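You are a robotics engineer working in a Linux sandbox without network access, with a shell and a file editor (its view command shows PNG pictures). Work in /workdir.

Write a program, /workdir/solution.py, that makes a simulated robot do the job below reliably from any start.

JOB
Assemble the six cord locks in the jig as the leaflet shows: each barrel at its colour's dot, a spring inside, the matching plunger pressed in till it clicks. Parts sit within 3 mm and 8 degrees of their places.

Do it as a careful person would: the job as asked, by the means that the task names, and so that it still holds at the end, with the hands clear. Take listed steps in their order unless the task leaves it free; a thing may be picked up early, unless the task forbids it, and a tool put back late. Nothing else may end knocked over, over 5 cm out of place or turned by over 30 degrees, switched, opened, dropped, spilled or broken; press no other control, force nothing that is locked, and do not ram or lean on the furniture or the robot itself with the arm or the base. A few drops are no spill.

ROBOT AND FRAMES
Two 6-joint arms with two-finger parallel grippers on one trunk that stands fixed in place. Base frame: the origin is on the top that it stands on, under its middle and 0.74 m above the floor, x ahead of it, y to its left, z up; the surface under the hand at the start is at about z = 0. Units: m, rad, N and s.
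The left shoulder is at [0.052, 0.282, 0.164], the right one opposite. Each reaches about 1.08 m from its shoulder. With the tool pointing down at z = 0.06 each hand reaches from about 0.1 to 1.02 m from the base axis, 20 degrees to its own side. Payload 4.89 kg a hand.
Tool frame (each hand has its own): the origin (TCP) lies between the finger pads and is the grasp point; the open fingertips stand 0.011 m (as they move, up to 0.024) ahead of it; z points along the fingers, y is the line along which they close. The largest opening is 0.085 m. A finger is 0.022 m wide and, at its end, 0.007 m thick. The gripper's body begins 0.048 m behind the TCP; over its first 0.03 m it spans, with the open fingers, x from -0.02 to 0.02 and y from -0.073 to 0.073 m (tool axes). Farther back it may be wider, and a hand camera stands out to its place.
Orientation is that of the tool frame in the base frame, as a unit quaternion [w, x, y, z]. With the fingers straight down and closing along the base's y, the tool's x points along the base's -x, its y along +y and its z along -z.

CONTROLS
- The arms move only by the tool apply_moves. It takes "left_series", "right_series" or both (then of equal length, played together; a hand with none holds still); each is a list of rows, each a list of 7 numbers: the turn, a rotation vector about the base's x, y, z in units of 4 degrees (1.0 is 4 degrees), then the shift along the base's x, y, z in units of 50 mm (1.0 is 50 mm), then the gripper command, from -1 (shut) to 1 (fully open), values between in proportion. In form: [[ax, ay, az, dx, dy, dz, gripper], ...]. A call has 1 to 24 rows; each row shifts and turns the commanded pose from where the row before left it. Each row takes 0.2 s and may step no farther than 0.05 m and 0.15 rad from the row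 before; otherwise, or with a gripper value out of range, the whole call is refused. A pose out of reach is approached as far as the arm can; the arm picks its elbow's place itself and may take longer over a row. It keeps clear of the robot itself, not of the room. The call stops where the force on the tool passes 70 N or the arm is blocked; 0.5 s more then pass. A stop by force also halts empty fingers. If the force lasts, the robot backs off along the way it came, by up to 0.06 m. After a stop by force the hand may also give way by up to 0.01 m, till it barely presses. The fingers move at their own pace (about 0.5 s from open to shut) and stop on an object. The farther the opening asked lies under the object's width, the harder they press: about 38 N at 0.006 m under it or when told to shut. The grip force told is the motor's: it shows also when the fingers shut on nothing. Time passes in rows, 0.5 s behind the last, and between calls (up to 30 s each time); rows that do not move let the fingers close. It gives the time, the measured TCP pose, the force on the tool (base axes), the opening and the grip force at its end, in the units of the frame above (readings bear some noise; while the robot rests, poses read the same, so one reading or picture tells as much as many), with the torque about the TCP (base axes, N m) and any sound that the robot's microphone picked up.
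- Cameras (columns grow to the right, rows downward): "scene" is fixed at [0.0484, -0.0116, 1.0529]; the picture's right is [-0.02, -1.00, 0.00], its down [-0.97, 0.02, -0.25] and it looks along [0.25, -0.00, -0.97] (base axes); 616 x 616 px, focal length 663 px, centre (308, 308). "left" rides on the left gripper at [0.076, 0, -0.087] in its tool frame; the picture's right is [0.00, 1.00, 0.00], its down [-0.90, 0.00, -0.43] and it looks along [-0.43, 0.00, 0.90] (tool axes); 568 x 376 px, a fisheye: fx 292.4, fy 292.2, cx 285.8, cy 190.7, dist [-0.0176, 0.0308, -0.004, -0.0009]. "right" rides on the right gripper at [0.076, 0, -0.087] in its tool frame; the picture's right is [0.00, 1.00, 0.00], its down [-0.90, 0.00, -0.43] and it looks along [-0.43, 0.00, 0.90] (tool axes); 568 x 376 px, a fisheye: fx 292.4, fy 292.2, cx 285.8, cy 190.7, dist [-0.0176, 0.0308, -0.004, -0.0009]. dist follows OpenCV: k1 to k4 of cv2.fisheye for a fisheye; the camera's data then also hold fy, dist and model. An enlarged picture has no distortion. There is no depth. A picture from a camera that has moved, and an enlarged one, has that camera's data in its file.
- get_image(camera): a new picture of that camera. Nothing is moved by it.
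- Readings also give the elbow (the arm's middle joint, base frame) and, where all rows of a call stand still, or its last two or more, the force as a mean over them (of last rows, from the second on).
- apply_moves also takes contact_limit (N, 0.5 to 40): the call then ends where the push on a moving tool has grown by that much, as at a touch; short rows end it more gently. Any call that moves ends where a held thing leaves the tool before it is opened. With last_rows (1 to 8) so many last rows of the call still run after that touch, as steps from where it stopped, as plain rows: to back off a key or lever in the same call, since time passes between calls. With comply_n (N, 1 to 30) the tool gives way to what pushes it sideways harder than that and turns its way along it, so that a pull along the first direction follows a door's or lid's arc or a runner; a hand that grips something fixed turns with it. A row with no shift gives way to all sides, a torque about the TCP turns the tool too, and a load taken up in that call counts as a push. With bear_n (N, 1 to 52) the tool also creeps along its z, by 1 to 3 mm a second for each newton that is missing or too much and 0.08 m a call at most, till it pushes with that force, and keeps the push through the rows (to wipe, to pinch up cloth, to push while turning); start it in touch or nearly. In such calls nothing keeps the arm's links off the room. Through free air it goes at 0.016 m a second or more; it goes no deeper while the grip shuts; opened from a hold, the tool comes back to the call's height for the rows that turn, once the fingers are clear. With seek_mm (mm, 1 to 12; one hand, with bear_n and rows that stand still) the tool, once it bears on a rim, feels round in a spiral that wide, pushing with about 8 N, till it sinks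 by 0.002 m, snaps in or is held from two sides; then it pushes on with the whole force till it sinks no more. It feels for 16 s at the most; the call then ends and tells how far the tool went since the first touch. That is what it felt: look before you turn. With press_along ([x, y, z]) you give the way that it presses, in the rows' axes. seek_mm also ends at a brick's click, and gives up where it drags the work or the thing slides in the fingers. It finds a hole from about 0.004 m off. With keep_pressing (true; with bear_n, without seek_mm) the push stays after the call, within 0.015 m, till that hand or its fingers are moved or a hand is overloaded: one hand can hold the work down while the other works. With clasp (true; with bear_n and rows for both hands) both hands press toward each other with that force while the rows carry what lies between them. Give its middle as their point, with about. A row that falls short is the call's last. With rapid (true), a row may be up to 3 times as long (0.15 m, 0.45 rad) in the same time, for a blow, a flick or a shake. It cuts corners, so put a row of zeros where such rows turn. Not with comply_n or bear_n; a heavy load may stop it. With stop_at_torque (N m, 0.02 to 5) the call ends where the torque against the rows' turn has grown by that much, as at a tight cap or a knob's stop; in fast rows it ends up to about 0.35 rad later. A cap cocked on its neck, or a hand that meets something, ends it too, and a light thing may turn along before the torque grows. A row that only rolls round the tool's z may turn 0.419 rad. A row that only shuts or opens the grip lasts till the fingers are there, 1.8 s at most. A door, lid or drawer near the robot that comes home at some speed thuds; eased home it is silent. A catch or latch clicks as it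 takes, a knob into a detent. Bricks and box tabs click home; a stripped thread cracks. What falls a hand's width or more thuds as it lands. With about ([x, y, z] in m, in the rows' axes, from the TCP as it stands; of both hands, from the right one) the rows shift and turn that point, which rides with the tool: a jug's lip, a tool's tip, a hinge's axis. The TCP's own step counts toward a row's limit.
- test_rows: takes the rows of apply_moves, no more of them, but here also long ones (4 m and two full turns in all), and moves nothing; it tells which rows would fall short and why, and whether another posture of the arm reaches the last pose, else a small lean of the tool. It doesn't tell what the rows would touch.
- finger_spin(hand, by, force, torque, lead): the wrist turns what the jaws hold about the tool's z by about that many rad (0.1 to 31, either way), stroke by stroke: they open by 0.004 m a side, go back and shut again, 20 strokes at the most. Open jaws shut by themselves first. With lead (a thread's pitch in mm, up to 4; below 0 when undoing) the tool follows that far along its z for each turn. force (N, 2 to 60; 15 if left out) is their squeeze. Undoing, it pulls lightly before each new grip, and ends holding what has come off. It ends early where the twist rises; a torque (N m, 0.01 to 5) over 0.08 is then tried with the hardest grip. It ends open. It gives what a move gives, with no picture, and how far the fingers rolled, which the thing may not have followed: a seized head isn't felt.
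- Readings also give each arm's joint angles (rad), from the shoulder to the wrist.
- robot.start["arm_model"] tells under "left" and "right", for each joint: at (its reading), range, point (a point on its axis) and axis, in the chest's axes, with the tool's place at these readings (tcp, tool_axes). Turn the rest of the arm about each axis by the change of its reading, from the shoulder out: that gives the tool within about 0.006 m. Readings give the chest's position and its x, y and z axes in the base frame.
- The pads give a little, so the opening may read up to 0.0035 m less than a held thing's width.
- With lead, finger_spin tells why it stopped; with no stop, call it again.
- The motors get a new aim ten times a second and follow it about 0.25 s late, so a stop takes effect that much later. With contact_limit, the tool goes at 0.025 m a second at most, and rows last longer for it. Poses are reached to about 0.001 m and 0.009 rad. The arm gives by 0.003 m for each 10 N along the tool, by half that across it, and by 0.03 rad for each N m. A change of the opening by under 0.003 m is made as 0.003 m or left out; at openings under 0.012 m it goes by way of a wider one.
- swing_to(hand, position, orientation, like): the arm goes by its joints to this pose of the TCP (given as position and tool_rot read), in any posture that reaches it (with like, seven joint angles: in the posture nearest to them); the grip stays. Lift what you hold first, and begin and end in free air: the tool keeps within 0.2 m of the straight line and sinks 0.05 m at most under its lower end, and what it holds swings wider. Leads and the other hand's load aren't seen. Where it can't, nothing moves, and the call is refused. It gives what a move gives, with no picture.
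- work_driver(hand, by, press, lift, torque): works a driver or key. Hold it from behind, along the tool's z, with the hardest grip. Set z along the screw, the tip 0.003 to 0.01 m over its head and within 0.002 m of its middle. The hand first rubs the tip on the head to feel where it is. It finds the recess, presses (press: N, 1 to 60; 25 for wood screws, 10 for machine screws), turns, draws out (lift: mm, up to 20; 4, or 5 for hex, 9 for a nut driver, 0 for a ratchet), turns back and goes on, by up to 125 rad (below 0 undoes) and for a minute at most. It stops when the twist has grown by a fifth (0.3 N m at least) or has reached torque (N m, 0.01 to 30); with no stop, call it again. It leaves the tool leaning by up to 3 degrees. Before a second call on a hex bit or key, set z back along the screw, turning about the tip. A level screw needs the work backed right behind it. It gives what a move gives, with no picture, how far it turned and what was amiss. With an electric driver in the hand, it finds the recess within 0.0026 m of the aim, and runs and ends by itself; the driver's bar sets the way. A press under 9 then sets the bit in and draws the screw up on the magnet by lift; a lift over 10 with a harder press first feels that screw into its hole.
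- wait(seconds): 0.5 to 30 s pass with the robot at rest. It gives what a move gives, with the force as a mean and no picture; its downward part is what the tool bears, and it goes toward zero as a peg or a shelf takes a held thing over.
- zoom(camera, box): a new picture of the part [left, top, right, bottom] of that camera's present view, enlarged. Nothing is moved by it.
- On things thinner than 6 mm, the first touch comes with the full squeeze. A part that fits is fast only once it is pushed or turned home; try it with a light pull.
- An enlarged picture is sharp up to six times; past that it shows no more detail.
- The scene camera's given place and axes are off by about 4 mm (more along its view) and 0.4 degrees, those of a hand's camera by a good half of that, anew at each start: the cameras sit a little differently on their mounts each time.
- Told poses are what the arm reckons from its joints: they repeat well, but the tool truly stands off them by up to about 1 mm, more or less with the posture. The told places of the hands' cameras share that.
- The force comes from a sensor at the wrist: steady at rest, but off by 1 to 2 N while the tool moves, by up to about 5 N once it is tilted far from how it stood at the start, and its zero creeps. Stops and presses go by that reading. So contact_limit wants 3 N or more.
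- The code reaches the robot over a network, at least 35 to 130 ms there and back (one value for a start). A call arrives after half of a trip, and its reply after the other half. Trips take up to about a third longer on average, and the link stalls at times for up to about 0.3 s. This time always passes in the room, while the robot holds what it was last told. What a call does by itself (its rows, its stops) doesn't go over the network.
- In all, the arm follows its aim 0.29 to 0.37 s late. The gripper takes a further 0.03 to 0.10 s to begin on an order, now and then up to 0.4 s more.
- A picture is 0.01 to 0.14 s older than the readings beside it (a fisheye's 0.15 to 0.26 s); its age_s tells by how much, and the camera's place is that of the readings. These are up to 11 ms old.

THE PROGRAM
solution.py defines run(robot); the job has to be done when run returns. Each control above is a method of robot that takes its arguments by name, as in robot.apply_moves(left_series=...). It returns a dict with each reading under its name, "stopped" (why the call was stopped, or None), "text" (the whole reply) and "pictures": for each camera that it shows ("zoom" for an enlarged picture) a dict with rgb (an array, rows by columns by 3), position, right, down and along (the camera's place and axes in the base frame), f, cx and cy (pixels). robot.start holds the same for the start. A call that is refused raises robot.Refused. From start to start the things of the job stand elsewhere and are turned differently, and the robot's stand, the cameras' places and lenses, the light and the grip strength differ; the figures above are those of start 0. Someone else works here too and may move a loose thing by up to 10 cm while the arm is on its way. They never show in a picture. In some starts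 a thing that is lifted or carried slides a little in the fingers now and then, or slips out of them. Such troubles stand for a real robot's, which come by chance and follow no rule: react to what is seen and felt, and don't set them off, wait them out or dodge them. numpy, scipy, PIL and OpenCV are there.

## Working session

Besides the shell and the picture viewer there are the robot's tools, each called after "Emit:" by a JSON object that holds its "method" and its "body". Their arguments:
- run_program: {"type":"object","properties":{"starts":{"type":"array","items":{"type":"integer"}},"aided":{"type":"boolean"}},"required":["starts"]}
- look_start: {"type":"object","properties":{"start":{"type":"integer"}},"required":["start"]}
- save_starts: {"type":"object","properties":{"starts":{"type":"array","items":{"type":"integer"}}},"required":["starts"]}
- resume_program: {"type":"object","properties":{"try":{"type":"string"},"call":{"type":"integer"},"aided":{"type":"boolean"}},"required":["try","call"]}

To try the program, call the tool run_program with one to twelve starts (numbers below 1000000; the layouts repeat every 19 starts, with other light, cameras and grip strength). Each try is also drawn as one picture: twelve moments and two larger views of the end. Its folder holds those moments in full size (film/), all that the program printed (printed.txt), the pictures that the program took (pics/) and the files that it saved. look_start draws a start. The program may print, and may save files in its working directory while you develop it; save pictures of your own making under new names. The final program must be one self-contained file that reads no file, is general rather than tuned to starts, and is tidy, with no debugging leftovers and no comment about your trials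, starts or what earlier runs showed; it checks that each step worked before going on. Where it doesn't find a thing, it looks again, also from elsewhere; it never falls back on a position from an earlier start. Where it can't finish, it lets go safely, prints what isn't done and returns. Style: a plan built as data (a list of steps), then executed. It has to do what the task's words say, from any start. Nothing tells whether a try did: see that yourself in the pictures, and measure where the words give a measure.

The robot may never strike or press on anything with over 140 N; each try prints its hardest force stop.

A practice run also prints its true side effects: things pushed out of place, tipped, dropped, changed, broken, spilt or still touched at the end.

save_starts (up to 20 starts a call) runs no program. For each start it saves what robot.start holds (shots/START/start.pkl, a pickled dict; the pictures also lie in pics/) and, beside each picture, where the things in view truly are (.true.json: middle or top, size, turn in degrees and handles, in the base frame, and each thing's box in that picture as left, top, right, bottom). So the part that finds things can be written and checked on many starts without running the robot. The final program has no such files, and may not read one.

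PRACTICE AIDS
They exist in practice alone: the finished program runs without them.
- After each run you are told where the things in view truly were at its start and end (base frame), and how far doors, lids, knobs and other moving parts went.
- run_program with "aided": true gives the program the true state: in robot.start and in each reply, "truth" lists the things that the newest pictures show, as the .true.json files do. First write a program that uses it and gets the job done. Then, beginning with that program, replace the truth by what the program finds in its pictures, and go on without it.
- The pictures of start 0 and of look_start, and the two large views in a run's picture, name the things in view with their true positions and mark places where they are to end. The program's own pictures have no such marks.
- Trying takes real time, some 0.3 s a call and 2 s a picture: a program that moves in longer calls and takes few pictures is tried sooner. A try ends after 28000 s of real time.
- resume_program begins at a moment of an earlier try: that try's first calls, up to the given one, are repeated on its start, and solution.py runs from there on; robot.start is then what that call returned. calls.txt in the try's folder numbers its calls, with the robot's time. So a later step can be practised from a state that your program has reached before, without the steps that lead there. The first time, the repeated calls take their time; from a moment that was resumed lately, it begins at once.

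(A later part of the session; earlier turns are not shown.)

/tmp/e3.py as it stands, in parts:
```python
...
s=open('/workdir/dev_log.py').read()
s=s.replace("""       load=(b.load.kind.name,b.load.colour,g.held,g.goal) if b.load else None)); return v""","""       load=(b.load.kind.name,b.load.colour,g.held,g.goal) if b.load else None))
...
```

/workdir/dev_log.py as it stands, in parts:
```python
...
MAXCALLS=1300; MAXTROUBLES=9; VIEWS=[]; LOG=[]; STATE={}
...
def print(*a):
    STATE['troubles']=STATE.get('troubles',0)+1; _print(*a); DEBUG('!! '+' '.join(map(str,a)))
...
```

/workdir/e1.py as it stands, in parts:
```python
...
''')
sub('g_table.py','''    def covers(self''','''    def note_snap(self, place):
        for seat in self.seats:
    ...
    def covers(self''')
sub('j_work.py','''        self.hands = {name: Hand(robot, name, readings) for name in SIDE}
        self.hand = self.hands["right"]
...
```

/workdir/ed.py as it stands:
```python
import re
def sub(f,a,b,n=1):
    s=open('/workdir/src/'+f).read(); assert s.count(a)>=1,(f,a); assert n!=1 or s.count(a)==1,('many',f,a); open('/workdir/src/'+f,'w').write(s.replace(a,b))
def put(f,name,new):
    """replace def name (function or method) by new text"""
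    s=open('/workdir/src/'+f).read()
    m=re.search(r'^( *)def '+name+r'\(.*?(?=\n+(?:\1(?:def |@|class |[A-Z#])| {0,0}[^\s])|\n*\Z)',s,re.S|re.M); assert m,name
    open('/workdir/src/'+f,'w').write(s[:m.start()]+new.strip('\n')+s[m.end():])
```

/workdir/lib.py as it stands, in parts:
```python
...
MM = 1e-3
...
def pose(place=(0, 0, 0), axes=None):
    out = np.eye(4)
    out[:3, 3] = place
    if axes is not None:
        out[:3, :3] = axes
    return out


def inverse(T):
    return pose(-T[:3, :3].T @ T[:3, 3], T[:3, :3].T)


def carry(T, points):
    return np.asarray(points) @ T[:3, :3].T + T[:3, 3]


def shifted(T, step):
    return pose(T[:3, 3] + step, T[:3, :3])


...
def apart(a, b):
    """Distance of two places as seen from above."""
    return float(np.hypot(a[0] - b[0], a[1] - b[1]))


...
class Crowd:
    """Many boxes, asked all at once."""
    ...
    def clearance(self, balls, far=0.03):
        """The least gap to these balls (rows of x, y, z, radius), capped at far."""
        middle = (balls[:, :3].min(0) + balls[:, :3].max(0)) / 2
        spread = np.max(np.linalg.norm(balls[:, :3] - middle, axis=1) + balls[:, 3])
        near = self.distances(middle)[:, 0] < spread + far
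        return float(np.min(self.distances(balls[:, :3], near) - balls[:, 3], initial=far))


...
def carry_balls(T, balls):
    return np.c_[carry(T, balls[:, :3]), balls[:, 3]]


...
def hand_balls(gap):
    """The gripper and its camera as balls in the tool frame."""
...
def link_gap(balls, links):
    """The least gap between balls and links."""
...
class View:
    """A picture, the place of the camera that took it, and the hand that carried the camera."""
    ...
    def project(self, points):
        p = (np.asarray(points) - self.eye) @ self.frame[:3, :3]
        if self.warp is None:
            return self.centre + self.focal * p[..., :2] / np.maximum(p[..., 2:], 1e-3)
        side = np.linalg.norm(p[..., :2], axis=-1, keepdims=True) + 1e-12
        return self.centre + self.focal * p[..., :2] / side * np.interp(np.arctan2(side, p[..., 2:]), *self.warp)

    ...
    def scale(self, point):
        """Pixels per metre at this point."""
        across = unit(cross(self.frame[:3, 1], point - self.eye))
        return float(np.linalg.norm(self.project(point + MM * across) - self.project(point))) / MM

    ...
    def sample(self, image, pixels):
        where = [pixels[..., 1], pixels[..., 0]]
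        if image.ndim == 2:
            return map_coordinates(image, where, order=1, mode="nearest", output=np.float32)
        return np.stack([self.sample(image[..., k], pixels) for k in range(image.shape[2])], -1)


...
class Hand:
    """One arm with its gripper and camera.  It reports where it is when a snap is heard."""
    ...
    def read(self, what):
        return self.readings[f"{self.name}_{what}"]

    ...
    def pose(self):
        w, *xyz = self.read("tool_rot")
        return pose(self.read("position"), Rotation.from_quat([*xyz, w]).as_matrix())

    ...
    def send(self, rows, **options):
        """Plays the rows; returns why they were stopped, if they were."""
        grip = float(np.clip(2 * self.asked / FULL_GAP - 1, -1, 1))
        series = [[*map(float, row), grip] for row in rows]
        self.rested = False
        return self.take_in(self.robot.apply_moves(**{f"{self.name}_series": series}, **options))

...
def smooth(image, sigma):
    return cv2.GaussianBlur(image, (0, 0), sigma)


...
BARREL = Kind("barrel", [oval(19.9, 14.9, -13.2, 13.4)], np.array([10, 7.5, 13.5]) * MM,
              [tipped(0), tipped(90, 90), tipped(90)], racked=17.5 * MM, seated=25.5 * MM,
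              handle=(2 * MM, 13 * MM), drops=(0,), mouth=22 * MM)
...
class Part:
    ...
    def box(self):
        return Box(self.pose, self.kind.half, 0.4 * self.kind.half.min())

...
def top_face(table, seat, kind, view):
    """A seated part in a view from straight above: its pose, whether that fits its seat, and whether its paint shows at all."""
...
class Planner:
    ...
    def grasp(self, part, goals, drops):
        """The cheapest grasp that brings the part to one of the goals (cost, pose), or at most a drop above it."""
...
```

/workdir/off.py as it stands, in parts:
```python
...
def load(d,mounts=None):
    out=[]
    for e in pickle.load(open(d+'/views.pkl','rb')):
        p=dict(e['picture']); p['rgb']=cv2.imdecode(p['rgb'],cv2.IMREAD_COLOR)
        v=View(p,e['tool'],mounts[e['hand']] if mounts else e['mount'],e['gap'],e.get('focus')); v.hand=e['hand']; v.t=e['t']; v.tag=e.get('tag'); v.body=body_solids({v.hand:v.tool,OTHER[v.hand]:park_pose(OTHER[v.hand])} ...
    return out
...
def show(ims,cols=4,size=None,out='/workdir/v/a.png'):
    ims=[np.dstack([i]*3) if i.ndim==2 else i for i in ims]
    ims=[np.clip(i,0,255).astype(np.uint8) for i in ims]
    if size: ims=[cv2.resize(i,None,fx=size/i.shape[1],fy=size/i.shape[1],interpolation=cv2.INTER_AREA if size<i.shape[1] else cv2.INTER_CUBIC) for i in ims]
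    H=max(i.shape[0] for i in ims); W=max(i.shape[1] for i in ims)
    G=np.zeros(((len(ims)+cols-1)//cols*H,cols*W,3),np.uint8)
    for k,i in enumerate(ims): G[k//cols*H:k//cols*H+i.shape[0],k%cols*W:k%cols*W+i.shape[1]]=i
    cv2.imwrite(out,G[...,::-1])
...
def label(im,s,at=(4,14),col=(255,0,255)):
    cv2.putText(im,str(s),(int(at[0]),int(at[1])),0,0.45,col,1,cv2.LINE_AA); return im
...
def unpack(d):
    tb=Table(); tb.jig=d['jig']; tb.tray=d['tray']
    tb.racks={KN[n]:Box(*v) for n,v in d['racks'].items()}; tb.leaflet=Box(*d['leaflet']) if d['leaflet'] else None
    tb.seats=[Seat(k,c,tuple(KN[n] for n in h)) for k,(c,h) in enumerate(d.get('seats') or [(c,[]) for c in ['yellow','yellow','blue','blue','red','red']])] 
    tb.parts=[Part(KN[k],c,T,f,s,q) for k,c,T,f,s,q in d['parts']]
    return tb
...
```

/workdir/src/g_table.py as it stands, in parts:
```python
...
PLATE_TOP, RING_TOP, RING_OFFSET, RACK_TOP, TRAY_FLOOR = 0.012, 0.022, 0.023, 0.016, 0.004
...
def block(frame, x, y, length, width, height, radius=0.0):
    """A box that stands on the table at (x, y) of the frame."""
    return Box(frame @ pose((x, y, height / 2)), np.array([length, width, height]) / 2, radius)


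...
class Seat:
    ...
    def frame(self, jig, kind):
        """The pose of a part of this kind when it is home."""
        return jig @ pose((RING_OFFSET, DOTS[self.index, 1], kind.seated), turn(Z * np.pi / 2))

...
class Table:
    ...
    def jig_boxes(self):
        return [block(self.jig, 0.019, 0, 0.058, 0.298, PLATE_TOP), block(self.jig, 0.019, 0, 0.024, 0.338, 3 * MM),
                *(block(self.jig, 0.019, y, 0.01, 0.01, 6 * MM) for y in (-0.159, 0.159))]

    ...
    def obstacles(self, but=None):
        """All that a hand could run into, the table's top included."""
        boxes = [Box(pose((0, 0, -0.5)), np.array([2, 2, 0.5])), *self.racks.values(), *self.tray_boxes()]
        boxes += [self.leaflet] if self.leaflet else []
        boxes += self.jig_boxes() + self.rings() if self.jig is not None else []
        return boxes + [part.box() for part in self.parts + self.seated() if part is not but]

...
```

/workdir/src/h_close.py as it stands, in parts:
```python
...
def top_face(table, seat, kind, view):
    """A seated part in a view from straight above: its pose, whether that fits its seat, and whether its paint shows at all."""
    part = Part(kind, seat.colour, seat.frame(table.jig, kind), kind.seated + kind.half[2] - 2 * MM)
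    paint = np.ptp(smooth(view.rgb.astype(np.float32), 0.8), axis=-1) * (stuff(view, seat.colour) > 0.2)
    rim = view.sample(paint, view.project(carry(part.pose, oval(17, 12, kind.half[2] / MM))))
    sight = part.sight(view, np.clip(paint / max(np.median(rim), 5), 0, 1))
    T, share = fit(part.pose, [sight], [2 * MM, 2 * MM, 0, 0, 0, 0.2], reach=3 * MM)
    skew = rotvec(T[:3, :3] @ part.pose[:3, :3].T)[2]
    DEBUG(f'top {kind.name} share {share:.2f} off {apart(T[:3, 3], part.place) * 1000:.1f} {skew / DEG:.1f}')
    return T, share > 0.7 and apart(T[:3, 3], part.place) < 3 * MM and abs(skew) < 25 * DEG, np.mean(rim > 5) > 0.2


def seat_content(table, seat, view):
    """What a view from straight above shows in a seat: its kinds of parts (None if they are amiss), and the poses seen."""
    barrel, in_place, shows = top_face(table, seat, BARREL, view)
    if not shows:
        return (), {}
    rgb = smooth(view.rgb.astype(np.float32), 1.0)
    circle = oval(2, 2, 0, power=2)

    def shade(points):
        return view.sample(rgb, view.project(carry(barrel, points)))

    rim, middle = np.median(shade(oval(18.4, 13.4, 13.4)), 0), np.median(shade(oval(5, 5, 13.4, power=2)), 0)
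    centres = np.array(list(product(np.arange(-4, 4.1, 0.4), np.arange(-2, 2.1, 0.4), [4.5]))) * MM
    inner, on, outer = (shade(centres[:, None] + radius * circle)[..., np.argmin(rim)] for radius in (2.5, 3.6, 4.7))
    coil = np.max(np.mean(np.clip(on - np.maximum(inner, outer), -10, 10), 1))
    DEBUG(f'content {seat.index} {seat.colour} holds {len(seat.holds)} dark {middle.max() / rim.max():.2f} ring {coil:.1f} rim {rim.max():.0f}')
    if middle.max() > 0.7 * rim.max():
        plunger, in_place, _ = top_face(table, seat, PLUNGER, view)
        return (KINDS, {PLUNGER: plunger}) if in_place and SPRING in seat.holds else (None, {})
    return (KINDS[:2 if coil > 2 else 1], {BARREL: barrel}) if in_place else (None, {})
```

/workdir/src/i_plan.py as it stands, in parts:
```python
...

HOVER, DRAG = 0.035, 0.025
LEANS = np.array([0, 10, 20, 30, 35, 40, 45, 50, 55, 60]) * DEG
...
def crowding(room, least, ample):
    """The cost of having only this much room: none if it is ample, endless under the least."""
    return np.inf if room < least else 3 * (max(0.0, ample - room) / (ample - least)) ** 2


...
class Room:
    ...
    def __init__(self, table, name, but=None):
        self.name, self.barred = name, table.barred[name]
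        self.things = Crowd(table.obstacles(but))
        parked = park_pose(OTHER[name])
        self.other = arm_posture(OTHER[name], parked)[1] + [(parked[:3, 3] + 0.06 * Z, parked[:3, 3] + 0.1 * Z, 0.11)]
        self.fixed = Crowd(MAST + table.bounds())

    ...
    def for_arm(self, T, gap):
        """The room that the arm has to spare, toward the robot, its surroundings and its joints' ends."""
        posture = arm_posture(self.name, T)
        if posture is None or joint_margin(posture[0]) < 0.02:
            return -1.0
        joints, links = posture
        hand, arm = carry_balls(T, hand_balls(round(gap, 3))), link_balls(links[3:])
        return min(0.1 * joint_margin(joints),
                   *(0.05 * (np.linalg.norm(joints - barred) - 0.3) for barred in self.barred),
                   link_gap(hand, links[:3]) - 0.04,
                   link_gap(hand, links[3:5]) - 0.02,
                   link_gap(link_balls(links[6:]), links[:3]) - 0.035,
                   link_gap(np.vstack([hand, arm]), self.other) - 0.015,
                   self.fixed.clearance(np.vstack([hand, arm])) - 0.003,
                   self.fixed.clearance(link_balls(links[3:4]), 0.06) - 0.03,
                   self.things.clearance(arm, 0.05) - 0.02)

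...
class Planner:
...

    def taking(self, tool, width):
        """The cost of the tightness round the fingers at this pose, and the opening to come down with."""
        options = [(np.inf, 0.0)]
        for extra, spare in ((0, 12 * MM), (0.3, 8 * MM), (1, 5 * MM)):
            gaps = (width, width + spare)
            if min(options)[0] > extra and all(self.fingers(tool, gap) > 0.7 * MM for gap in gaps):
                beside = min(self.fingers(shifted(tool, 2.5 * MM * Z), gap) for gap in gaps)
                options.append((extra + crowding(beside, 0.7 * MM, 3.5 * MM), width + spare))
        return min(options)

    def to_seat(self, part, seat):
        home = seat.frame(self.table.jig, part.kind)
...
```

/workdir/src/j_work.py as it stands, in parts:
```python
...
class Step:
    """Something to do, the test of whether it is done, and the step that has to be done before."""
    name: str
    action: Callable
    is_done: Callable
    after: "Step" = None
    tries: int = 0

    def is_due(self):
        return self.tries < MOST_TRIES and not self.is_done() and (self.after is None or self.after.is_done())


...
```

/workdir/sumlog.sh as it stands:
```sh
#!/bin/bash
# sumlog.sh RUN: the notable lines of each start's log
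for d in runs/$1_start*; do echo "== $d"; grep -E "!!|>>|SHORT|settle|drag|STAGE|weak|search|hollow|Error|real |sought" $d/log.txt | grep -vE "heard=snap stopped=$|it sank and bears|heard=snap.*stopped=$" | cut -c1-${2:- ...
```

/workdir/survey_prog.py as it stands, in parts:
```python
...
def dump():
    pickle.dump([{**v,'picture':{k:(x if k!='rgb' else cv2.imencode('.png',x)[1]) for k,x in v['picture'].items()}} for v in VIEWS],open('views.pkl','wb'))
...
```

```bash
cd /workdir && python - <<'EOF'
from ed import *
sub('i_plan.py','''                   link_gap(hand, links[:3]) - 0.04,
''','''                   link_gap(hand, links[:3] + self.other) - 0.04,
''')
sub('i_plan.py','''                   link_gap(np.vstack([hand, arm]), self.other) - 0.015,''','''                   link_gap(arm, self.other) - 0.02,''')
sub('g_table.py','0.058, 0.298, PLATE_TOP), block(self.jig, 0.019, 0, 0.024, 0.338','0.06, 0.3, PLATE_TOP), block(self.jig, 0.019, 0, 0.024, 0.34')
sub('i_plan.py','''        self.things = Crowd(table.obstacles(but))
''','''        boxes = table.obstacles(but)
        self.things = Crowd(boxes)
        self.widened = Crowd([replace(box, half=box.half + DOUBT * (1 - box.frame[2, :3] ** 2)) for box in boxes])
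''')
sub('i_plan.py','HOVER, DRAG = 0.035, 0.025','HOVER, DRAG, DOUBT = 0.035, 0.025, 0.002')
put('i_plan.py','taking','''
    def taking(self, tool, width):
        """The cost of the tightness round the fingers at this pose, and the opening to come down with."""
        options, widened = [(np.inf, 0.0)], self.rooms[self.busy].widened
        for extra, spare in ((0, 12 * MM), (0.3, 8 * MM), (1, 5 * MM)):
            gaps = (width, width + spare)
            if min(options)[0] > extra and all(self.fingers(tool, gap) > 0.7 * MM for gap in gaps):
                beside = min(widened.clearance(carry_balls(shifted(tool, 2 * MM * Z), hand_balls(round(gap, 3))), 0.01) for gap in gaps)
                options.append((extra + crowding(beside, -1.5 * MM, 3 * MM), width + spare))
        return min(options)
''')
EOF
cat > t13.py <<'EOF'
exec(open('off.py').read())
def DEBUG(s): pass
out=[]
for d in sorted(glob.glob('runs/02[2349]_*')):
    if not os.path.exists(d+'/views.pkl'): continue
    E=pickle.load(open(d+'/views.pkl','rb'))
    for k,e in enumerate(E):
        if e['tag']!='look_into' or not e['truth']: continue
        names=[t['name'].split()[-1] for t in e['truth'] if apart(t['centre'],e['focus'])<0.008]
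        if 'barrel' not in names: continue
        p=dict(e['picture']); p['rgb']=cv2.imdecode(p['rgb'],cv2.IMREAD_COLOR)
        v=View(p,e['tool'],e['mount'],e['gap'],e['focus']); tb=unpack(e['table'])
        seat=min(tb.seats,key=lambda s:apart(s.frame(tb.jig,BARREL)[:3,3],v.focus))
        T,ok,shows=top_face(tb,seat,BARREL,v)
        xs=np.arange(-11,11.01,0.1)*MM; ys=np.arange(-8.5,8.51,0.1)*MM
        P=carry(T,np.stack([*np.meshgrid(xs,ys),np.full((len(ys),len(xs)),0.0045)],-1))
        out.append(dict(d=d,k=k,names=names,colour=seat.colour,holds=len(seat.holds),im=v.sample(v.rgb.astype(np.float32),v.project(P)),eye=carry(inverse(T),v.eye),scale=v.scale(v.focus),ok=ok))
pickle.dump(out,open('/tmp/seats.pkl','wb')); print(len(out),Counter((o['holds'],'spring' in o['names'],'plunger' in o['names']) for o in out))
EOF
python t13.py; grep -h "^\[.*content" runs/02[2349]*/log.txt | awk '$10<0.7{print $8, $6, $12}' | sort -k3 -n | awk '$3>0.8 && $3<4.2' | tr '\n' ';'
```

```text
484 Counter({(3, False, True): 113, (1, True, False): 111, (0, False, False): 109, (2, False, True): 91, (3, True, True): 20, (2, True, True): 15, (1, False, False): 10, (2, True, False): 8, (3, True, False): 7})
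1 yellow 1.6;1 blue 1.8;1 yellow 1.9;1 blue 2.1;1 yellow 2.4;1 blue 2.5;1 blue 2.7;1 blue 2.7;1 yellow 2.8;1 blue 3.0;1 yellow 3.1;1 yellow 3.1;1 red 3.2;1 red 3.2;1 blue 3.3;1 blue 3.3;1 yellow 3.3;1 red 3.4;1 yellow 3.4;1 yellow 3.5;1 blue 3.6;1 blue 3.6;1 blue 3.6;1 blue 3.6;1 red 3.6;1 yellow 3.6;1 yellow 3.6;1 blue 3.7;1 red 3.7;1 blue 3.8;1 red 3.8;2 blue 3.8;1 blue 3.9;1 red 3.9;1 yellow 3.9;1 yellow 3.9;2 red 3.9;1 yellow 4.0;1 red 4.1;1 red 4.1;1 red 4.1;1 red 4.1;1 yellow 4.1;
```

```bash
cd /workdir && cat > t14.py <<'EOF'
exec(open('off.py').read())
D=[o for o in pickle.load(open('/tmp/seats.pkl','rb')) if 'plunger' not in o['names']]
def old(o):
    im=smooth(o['im'],1.0*10000/o['scale']); rim=np.median(im[85,[15,18,202,205]],0); ch=im[...,np.argmin(rim)]
    c=np.array(list(product(np.arange(-4,4.1,.4),np.arange(-2,2.1,.4))))*10+[110,85]; a=np.linspace(0,2*np.pi,32,endpoint=False); circ=np.c_[np.cos(a),np.sin(a)]
    f=lambda r:map_coordinates(ch,[(c[:,None]+r*10*circ)[...,1],(c[:,None]+r*10*circ)[...,0]],order=1)
    return np.max(np.mean(np.clip(f(3.6)-np.maximum(f(2.5),f(4.7)),-10,10),1))
for o in D: o['s']=old(o)
S=sorted([o for o in D if 'spring' in o['names']],key=lambda o:o['s']); E=sorted([o for o in D if 'spring' not in o['names']],key=lambda o:-o['s'])
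if __name__=='__main__':
    g=lambda o:label(np.clip(255*(o['im']/255)**0.6*1.25,0,255).astype(np.uint8).copy(),f"{o['d'][-2:]}/{o['k']} {o['s']:.1f}",col=(0,255,0))
    show([g(o) for o in S[:12]+S[-6:]+E[:12]],6,250)
EOF
python t14.py
```

```text
(no output)
```

View /workdir/v/a.png

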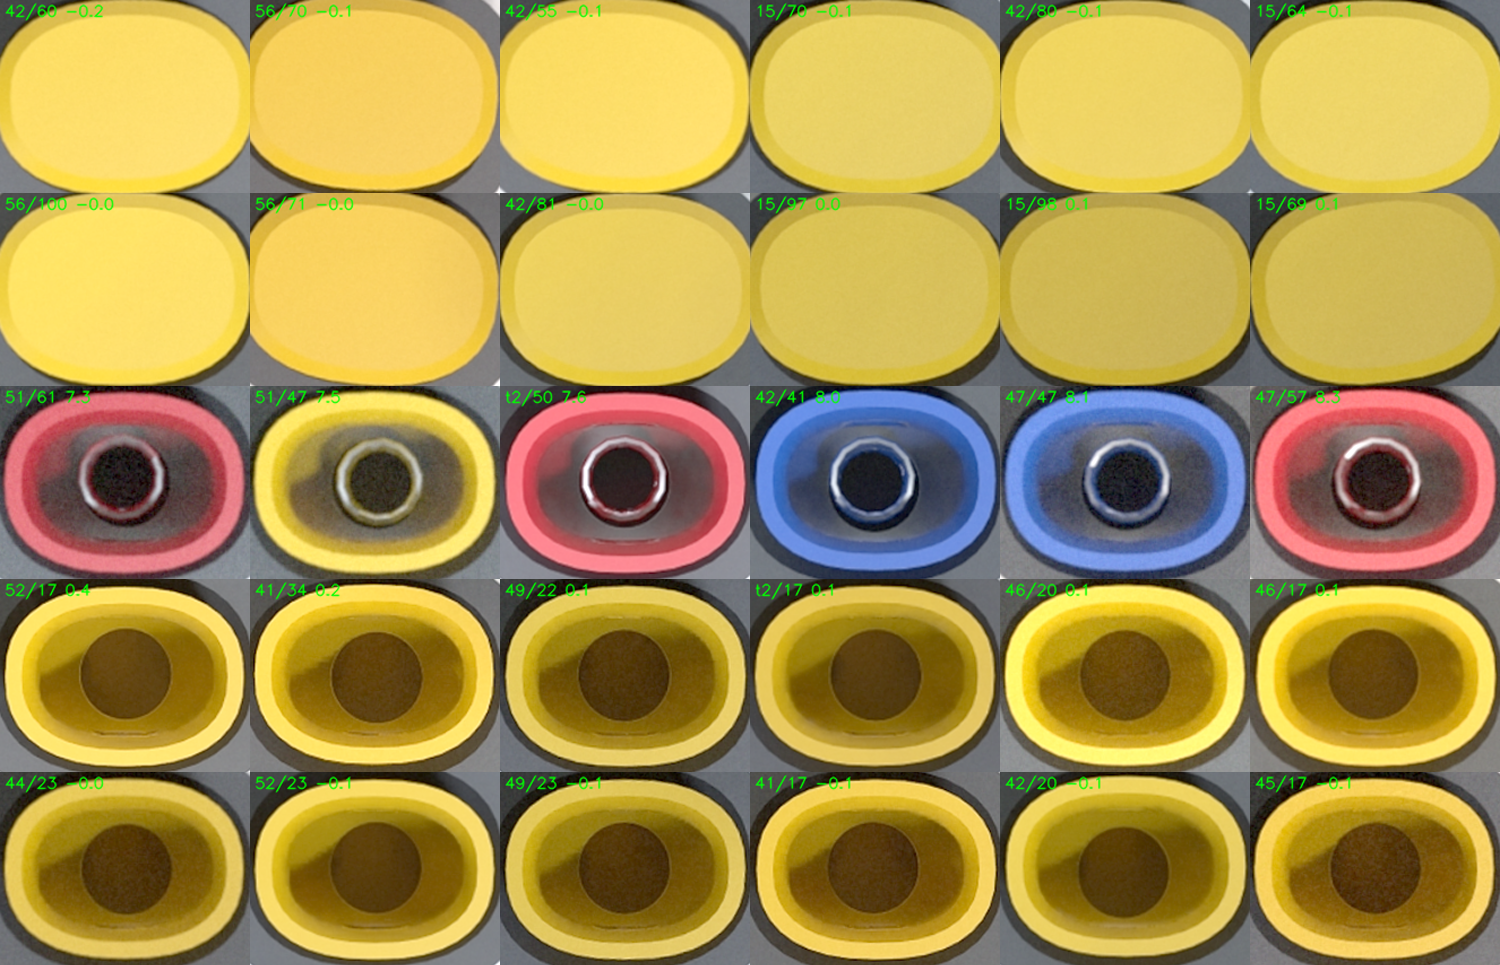

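```bash
cd /workdir && sed -i "s/if 'plunger' not in o\['names'\]\]/if o['im'][75:95,100:120].max(-1).mean()<0.6*o['im'][85,[15,18,202,205]].max(-1).mean()]/; s/S\[:12\]+S\[-6:\]+E\[:12\]/S[:18]+E[-6:]+[o for o in E if o['colour']!='yellow'][:6]/" t14.py && python t14.py
```

```text
(no output)
```

View /workdir/v/a.png

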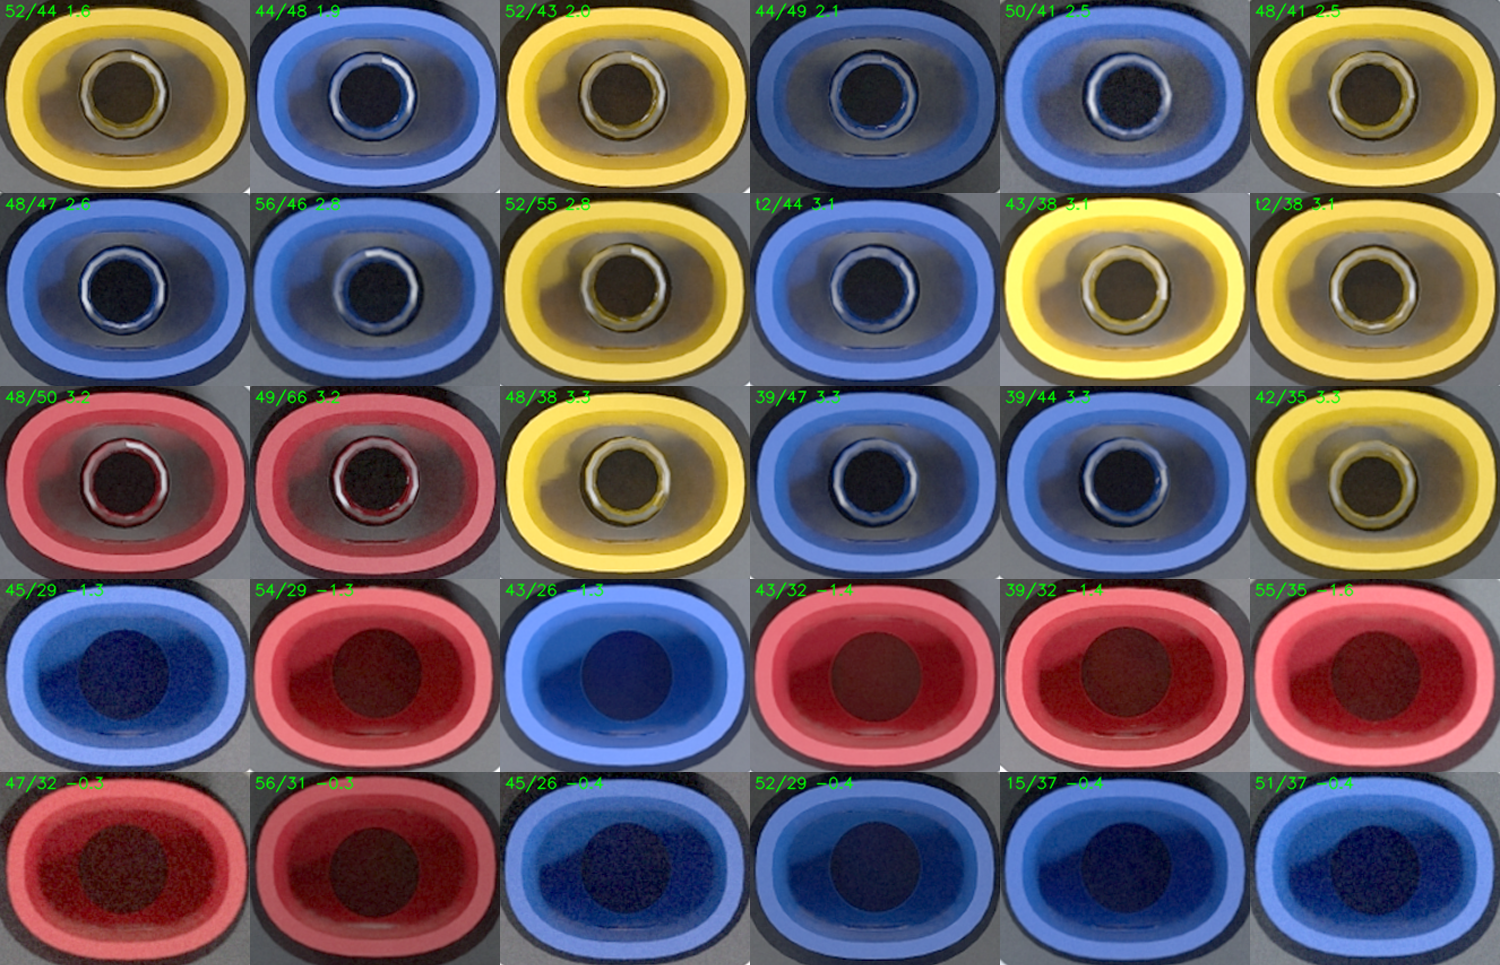

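```bash
cd /workdir && cat > t15.py <<'EOF'
__name__='x'
exec(open('t14.py').read())
def feats(o):
    im=smooth(o['im'],1.0*10000/o['scale']); rim=np.median(im[85,[15,18,202,205]],0); ch=im[...,np.argmin(rim)]
    c=np.array(list(product(np.arange(-4,4.1,.4),np.arange(-2,2.1,.4))))*10+[110,85]; a=np.linspace(0,2*np.pi,32,endpoint=False); circ=np.c_[np.cos(a),np.sin(a)]
    f=lambda r:map_coordinates(ch,[(c[:,None]+r*10*circ)[...,1],(c[:,None]+r*10*circ)[...,0]],order=1)
    i,on,o1,o2=f(2.3),f(3.5),f(4.3),f(4.7)
    return [np.max(np.median(on-i,1)),np.max(np.median(on-i,1))/rim.max()*100,np.max(np.median(on-(i+o1)/2,1)),np.max(np.median(on-(i+o1)/2,1))/rim.max()*100,np.max(np.median(on-np.maximum(i,o1),1)),np.max(np.percentile(on-i,25,axis=1))]
FS=np.array([feats(o) for o in S]); FE=np.array([feats(o) for o in E]); print(len(S),len(E))
print(np.sort(FS,0)[[0,1,2,10,len(S)//2]]); print(np.sort(FE,0)[[-1,-2,-3,len(E)//2]])
EOF
python t15.py
```

```text
Traceback (most recent call last):
  File "/workdir/t15.py", line 2, in <module>
    exec(open('t14.py').read())
    ~~~~^^^^^^^^^^^^^^^^^^^^^^^
  File "<string>", line 1, in <module>
  File "<string>", line 3, in <module>
  File "lib.py", line 1878, in <module>
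    @dataclass
     ^^^^^^^^^
AttributeError: 'NoneType' object has no attribute '__dict__'. Did you mean: '__dir__'?
```

```bash
cd /workdir && python - <<'EOF'
from ed import *
sub('j_work.py','after: "Step" = None','after: object = None')
EOF
python t15.py
```

```text
114 119
[[25.936 20.    16.466 15.915 13.554 14.603]
 [30.817 20.397 22.233 16.143 14.987 16.103]
 [32.461 20.404 24.071 16.251 15.466 16.231]
 [35.227 22.843 27.338 18.184 20.462 19.384]
 [46.217 31.243 38.383 25.464 30.537 27.024]]
[[ 3.848  2.098  0.993  0.663  0.311  0.975]
 [ 3.105  1.823  0.975  0.662  0.294  0.956]
 [ 2.717  1.742  0.886  0.603  0.284  0.899]
 [ 1.46   1.02   0.489  0.339 -0.055  0.352]]
```

```bash
cd /workdir && python - <<'EOF'
from ed import *
sub('h_close.py','''for radius in (2.5, 3.6, 4.7))
    coil = np.max(np.mean(np.clip(on - np.maximum(inner, outer), -10, 10), 1))''','''for radius in (2.3, 3.5, 4.3))
    coil = np.max(np.median(on - (inner + outer) / 2, 1))''')
sub('h_close.py','ring {coil:.1f}','ring {coil / rim.max():.2f}')
sub('h_close.py','2 if coil > 2 else 1','2 if coil > 0.05 * rim.max() else 1')
sub('h_close.py','part.place) < 3 * MM and abs(skew)','part.place) < 4 * MM and abs(skew)')
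EOF
cat > dev_drop.py <<'EOF'

MAXTROUBLES=30; MAXCALLS=2200; DROP_P=0.22; MOST_DROPS=5
_follow=Hand.follow
def _dropping(self,poses,**o):
    b=STATE['bench']
    if 'rng' not in STATE: STATE['rng']=np.random.default_rng(int(abs(self.lens['f']*1e4+self.readings['left_position'][0]*1e6))); STATE['drops']=0
    r=STATE['rng']
    if b.load and not o and len(poses)>3 and STATE['drops']<MOST_DROPS and r.random()<DROP_P:
        k=int(r.integers(1,len(poses))); STATE['drops']+=1
        _follow(self,poses[:k]); a=self.asked
        DEBUG(f'DROP {b.load} at {self.pose[:3,3]*1000}')
        self.asked=b.grasp.width+0.005
        _follow(self,poses[k:k+2]); self.asked=a
        if poses[k+2:]: return _follow(self,poses[k+2:])
        self.send([[0]*6]); return
    return _follow(self,poses,**o)
Hand.follow=_dropping
EOF
sed -i 's/"!!|>>|/"!!|>>|DROP|/' sumlog.sh; python t_plan.py 0 2 11 14 15 18 | cut -c1-120; ./build.sh dev_log.py dev_drop.py
```

```text
0
   NONE yellow plunger [ 358.637 -197.734    6.729]
2
   missing
   s0L c4.5 30/40>-91/40 o12 h-2,2.5  r13,19 t3.7,0.1 @[63. 37.]
   s3L c1.1 0/10>-91/10 o12 h-5,4.0  r15,15 t3.3,0.1 @[164.  44.]
11
   s1R c5.4 15/55>90/55 o12 h-5,4.0  r15,13 t5.0,0.1 @[66. 27.]
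   p3R c3.3 0/0>-45/0 o12 h0,4.0 STAGE[ 310. -260.] r15,11 t0.7,0.1 @[ 285. -269.]
14
   p0R c3.3 105/10>135/10 o12 h-0,4.0 STAGE[ 170. -140.] r18,9 t0.6,0.1 @[ 144. -160.]
   p3L c4.8 -135/0>-45/-0 o12 h8,5.5 STAGE[210. -80.] r22,17 t4.6,0.1 @[238. -74.]
15
   p3R c4.8 75/0>90/0 o12 h-7,2.5 STAGE[ 250. -100.] r15,7 t4.6,0.0 @[320. -92.]
18
   p1R c4.1 30/0>45/-0 o5 h5,4.0 STAGE[190. -80.] r10,9 t2.3,0.0 @[ 335. -124.]
   p3R c4.5 0/-0>45/-0 o12 h0,2.5 STAGE[ 410. -100.] r9,11 t3.7,0.0 @[ 399. -153.]
   p5R c3.2 15/0>-45/0 o12 h0,4.0 STAGE[ 450. -260.] r14,13 t0.6,0.1 @[ 458. -250.]
```

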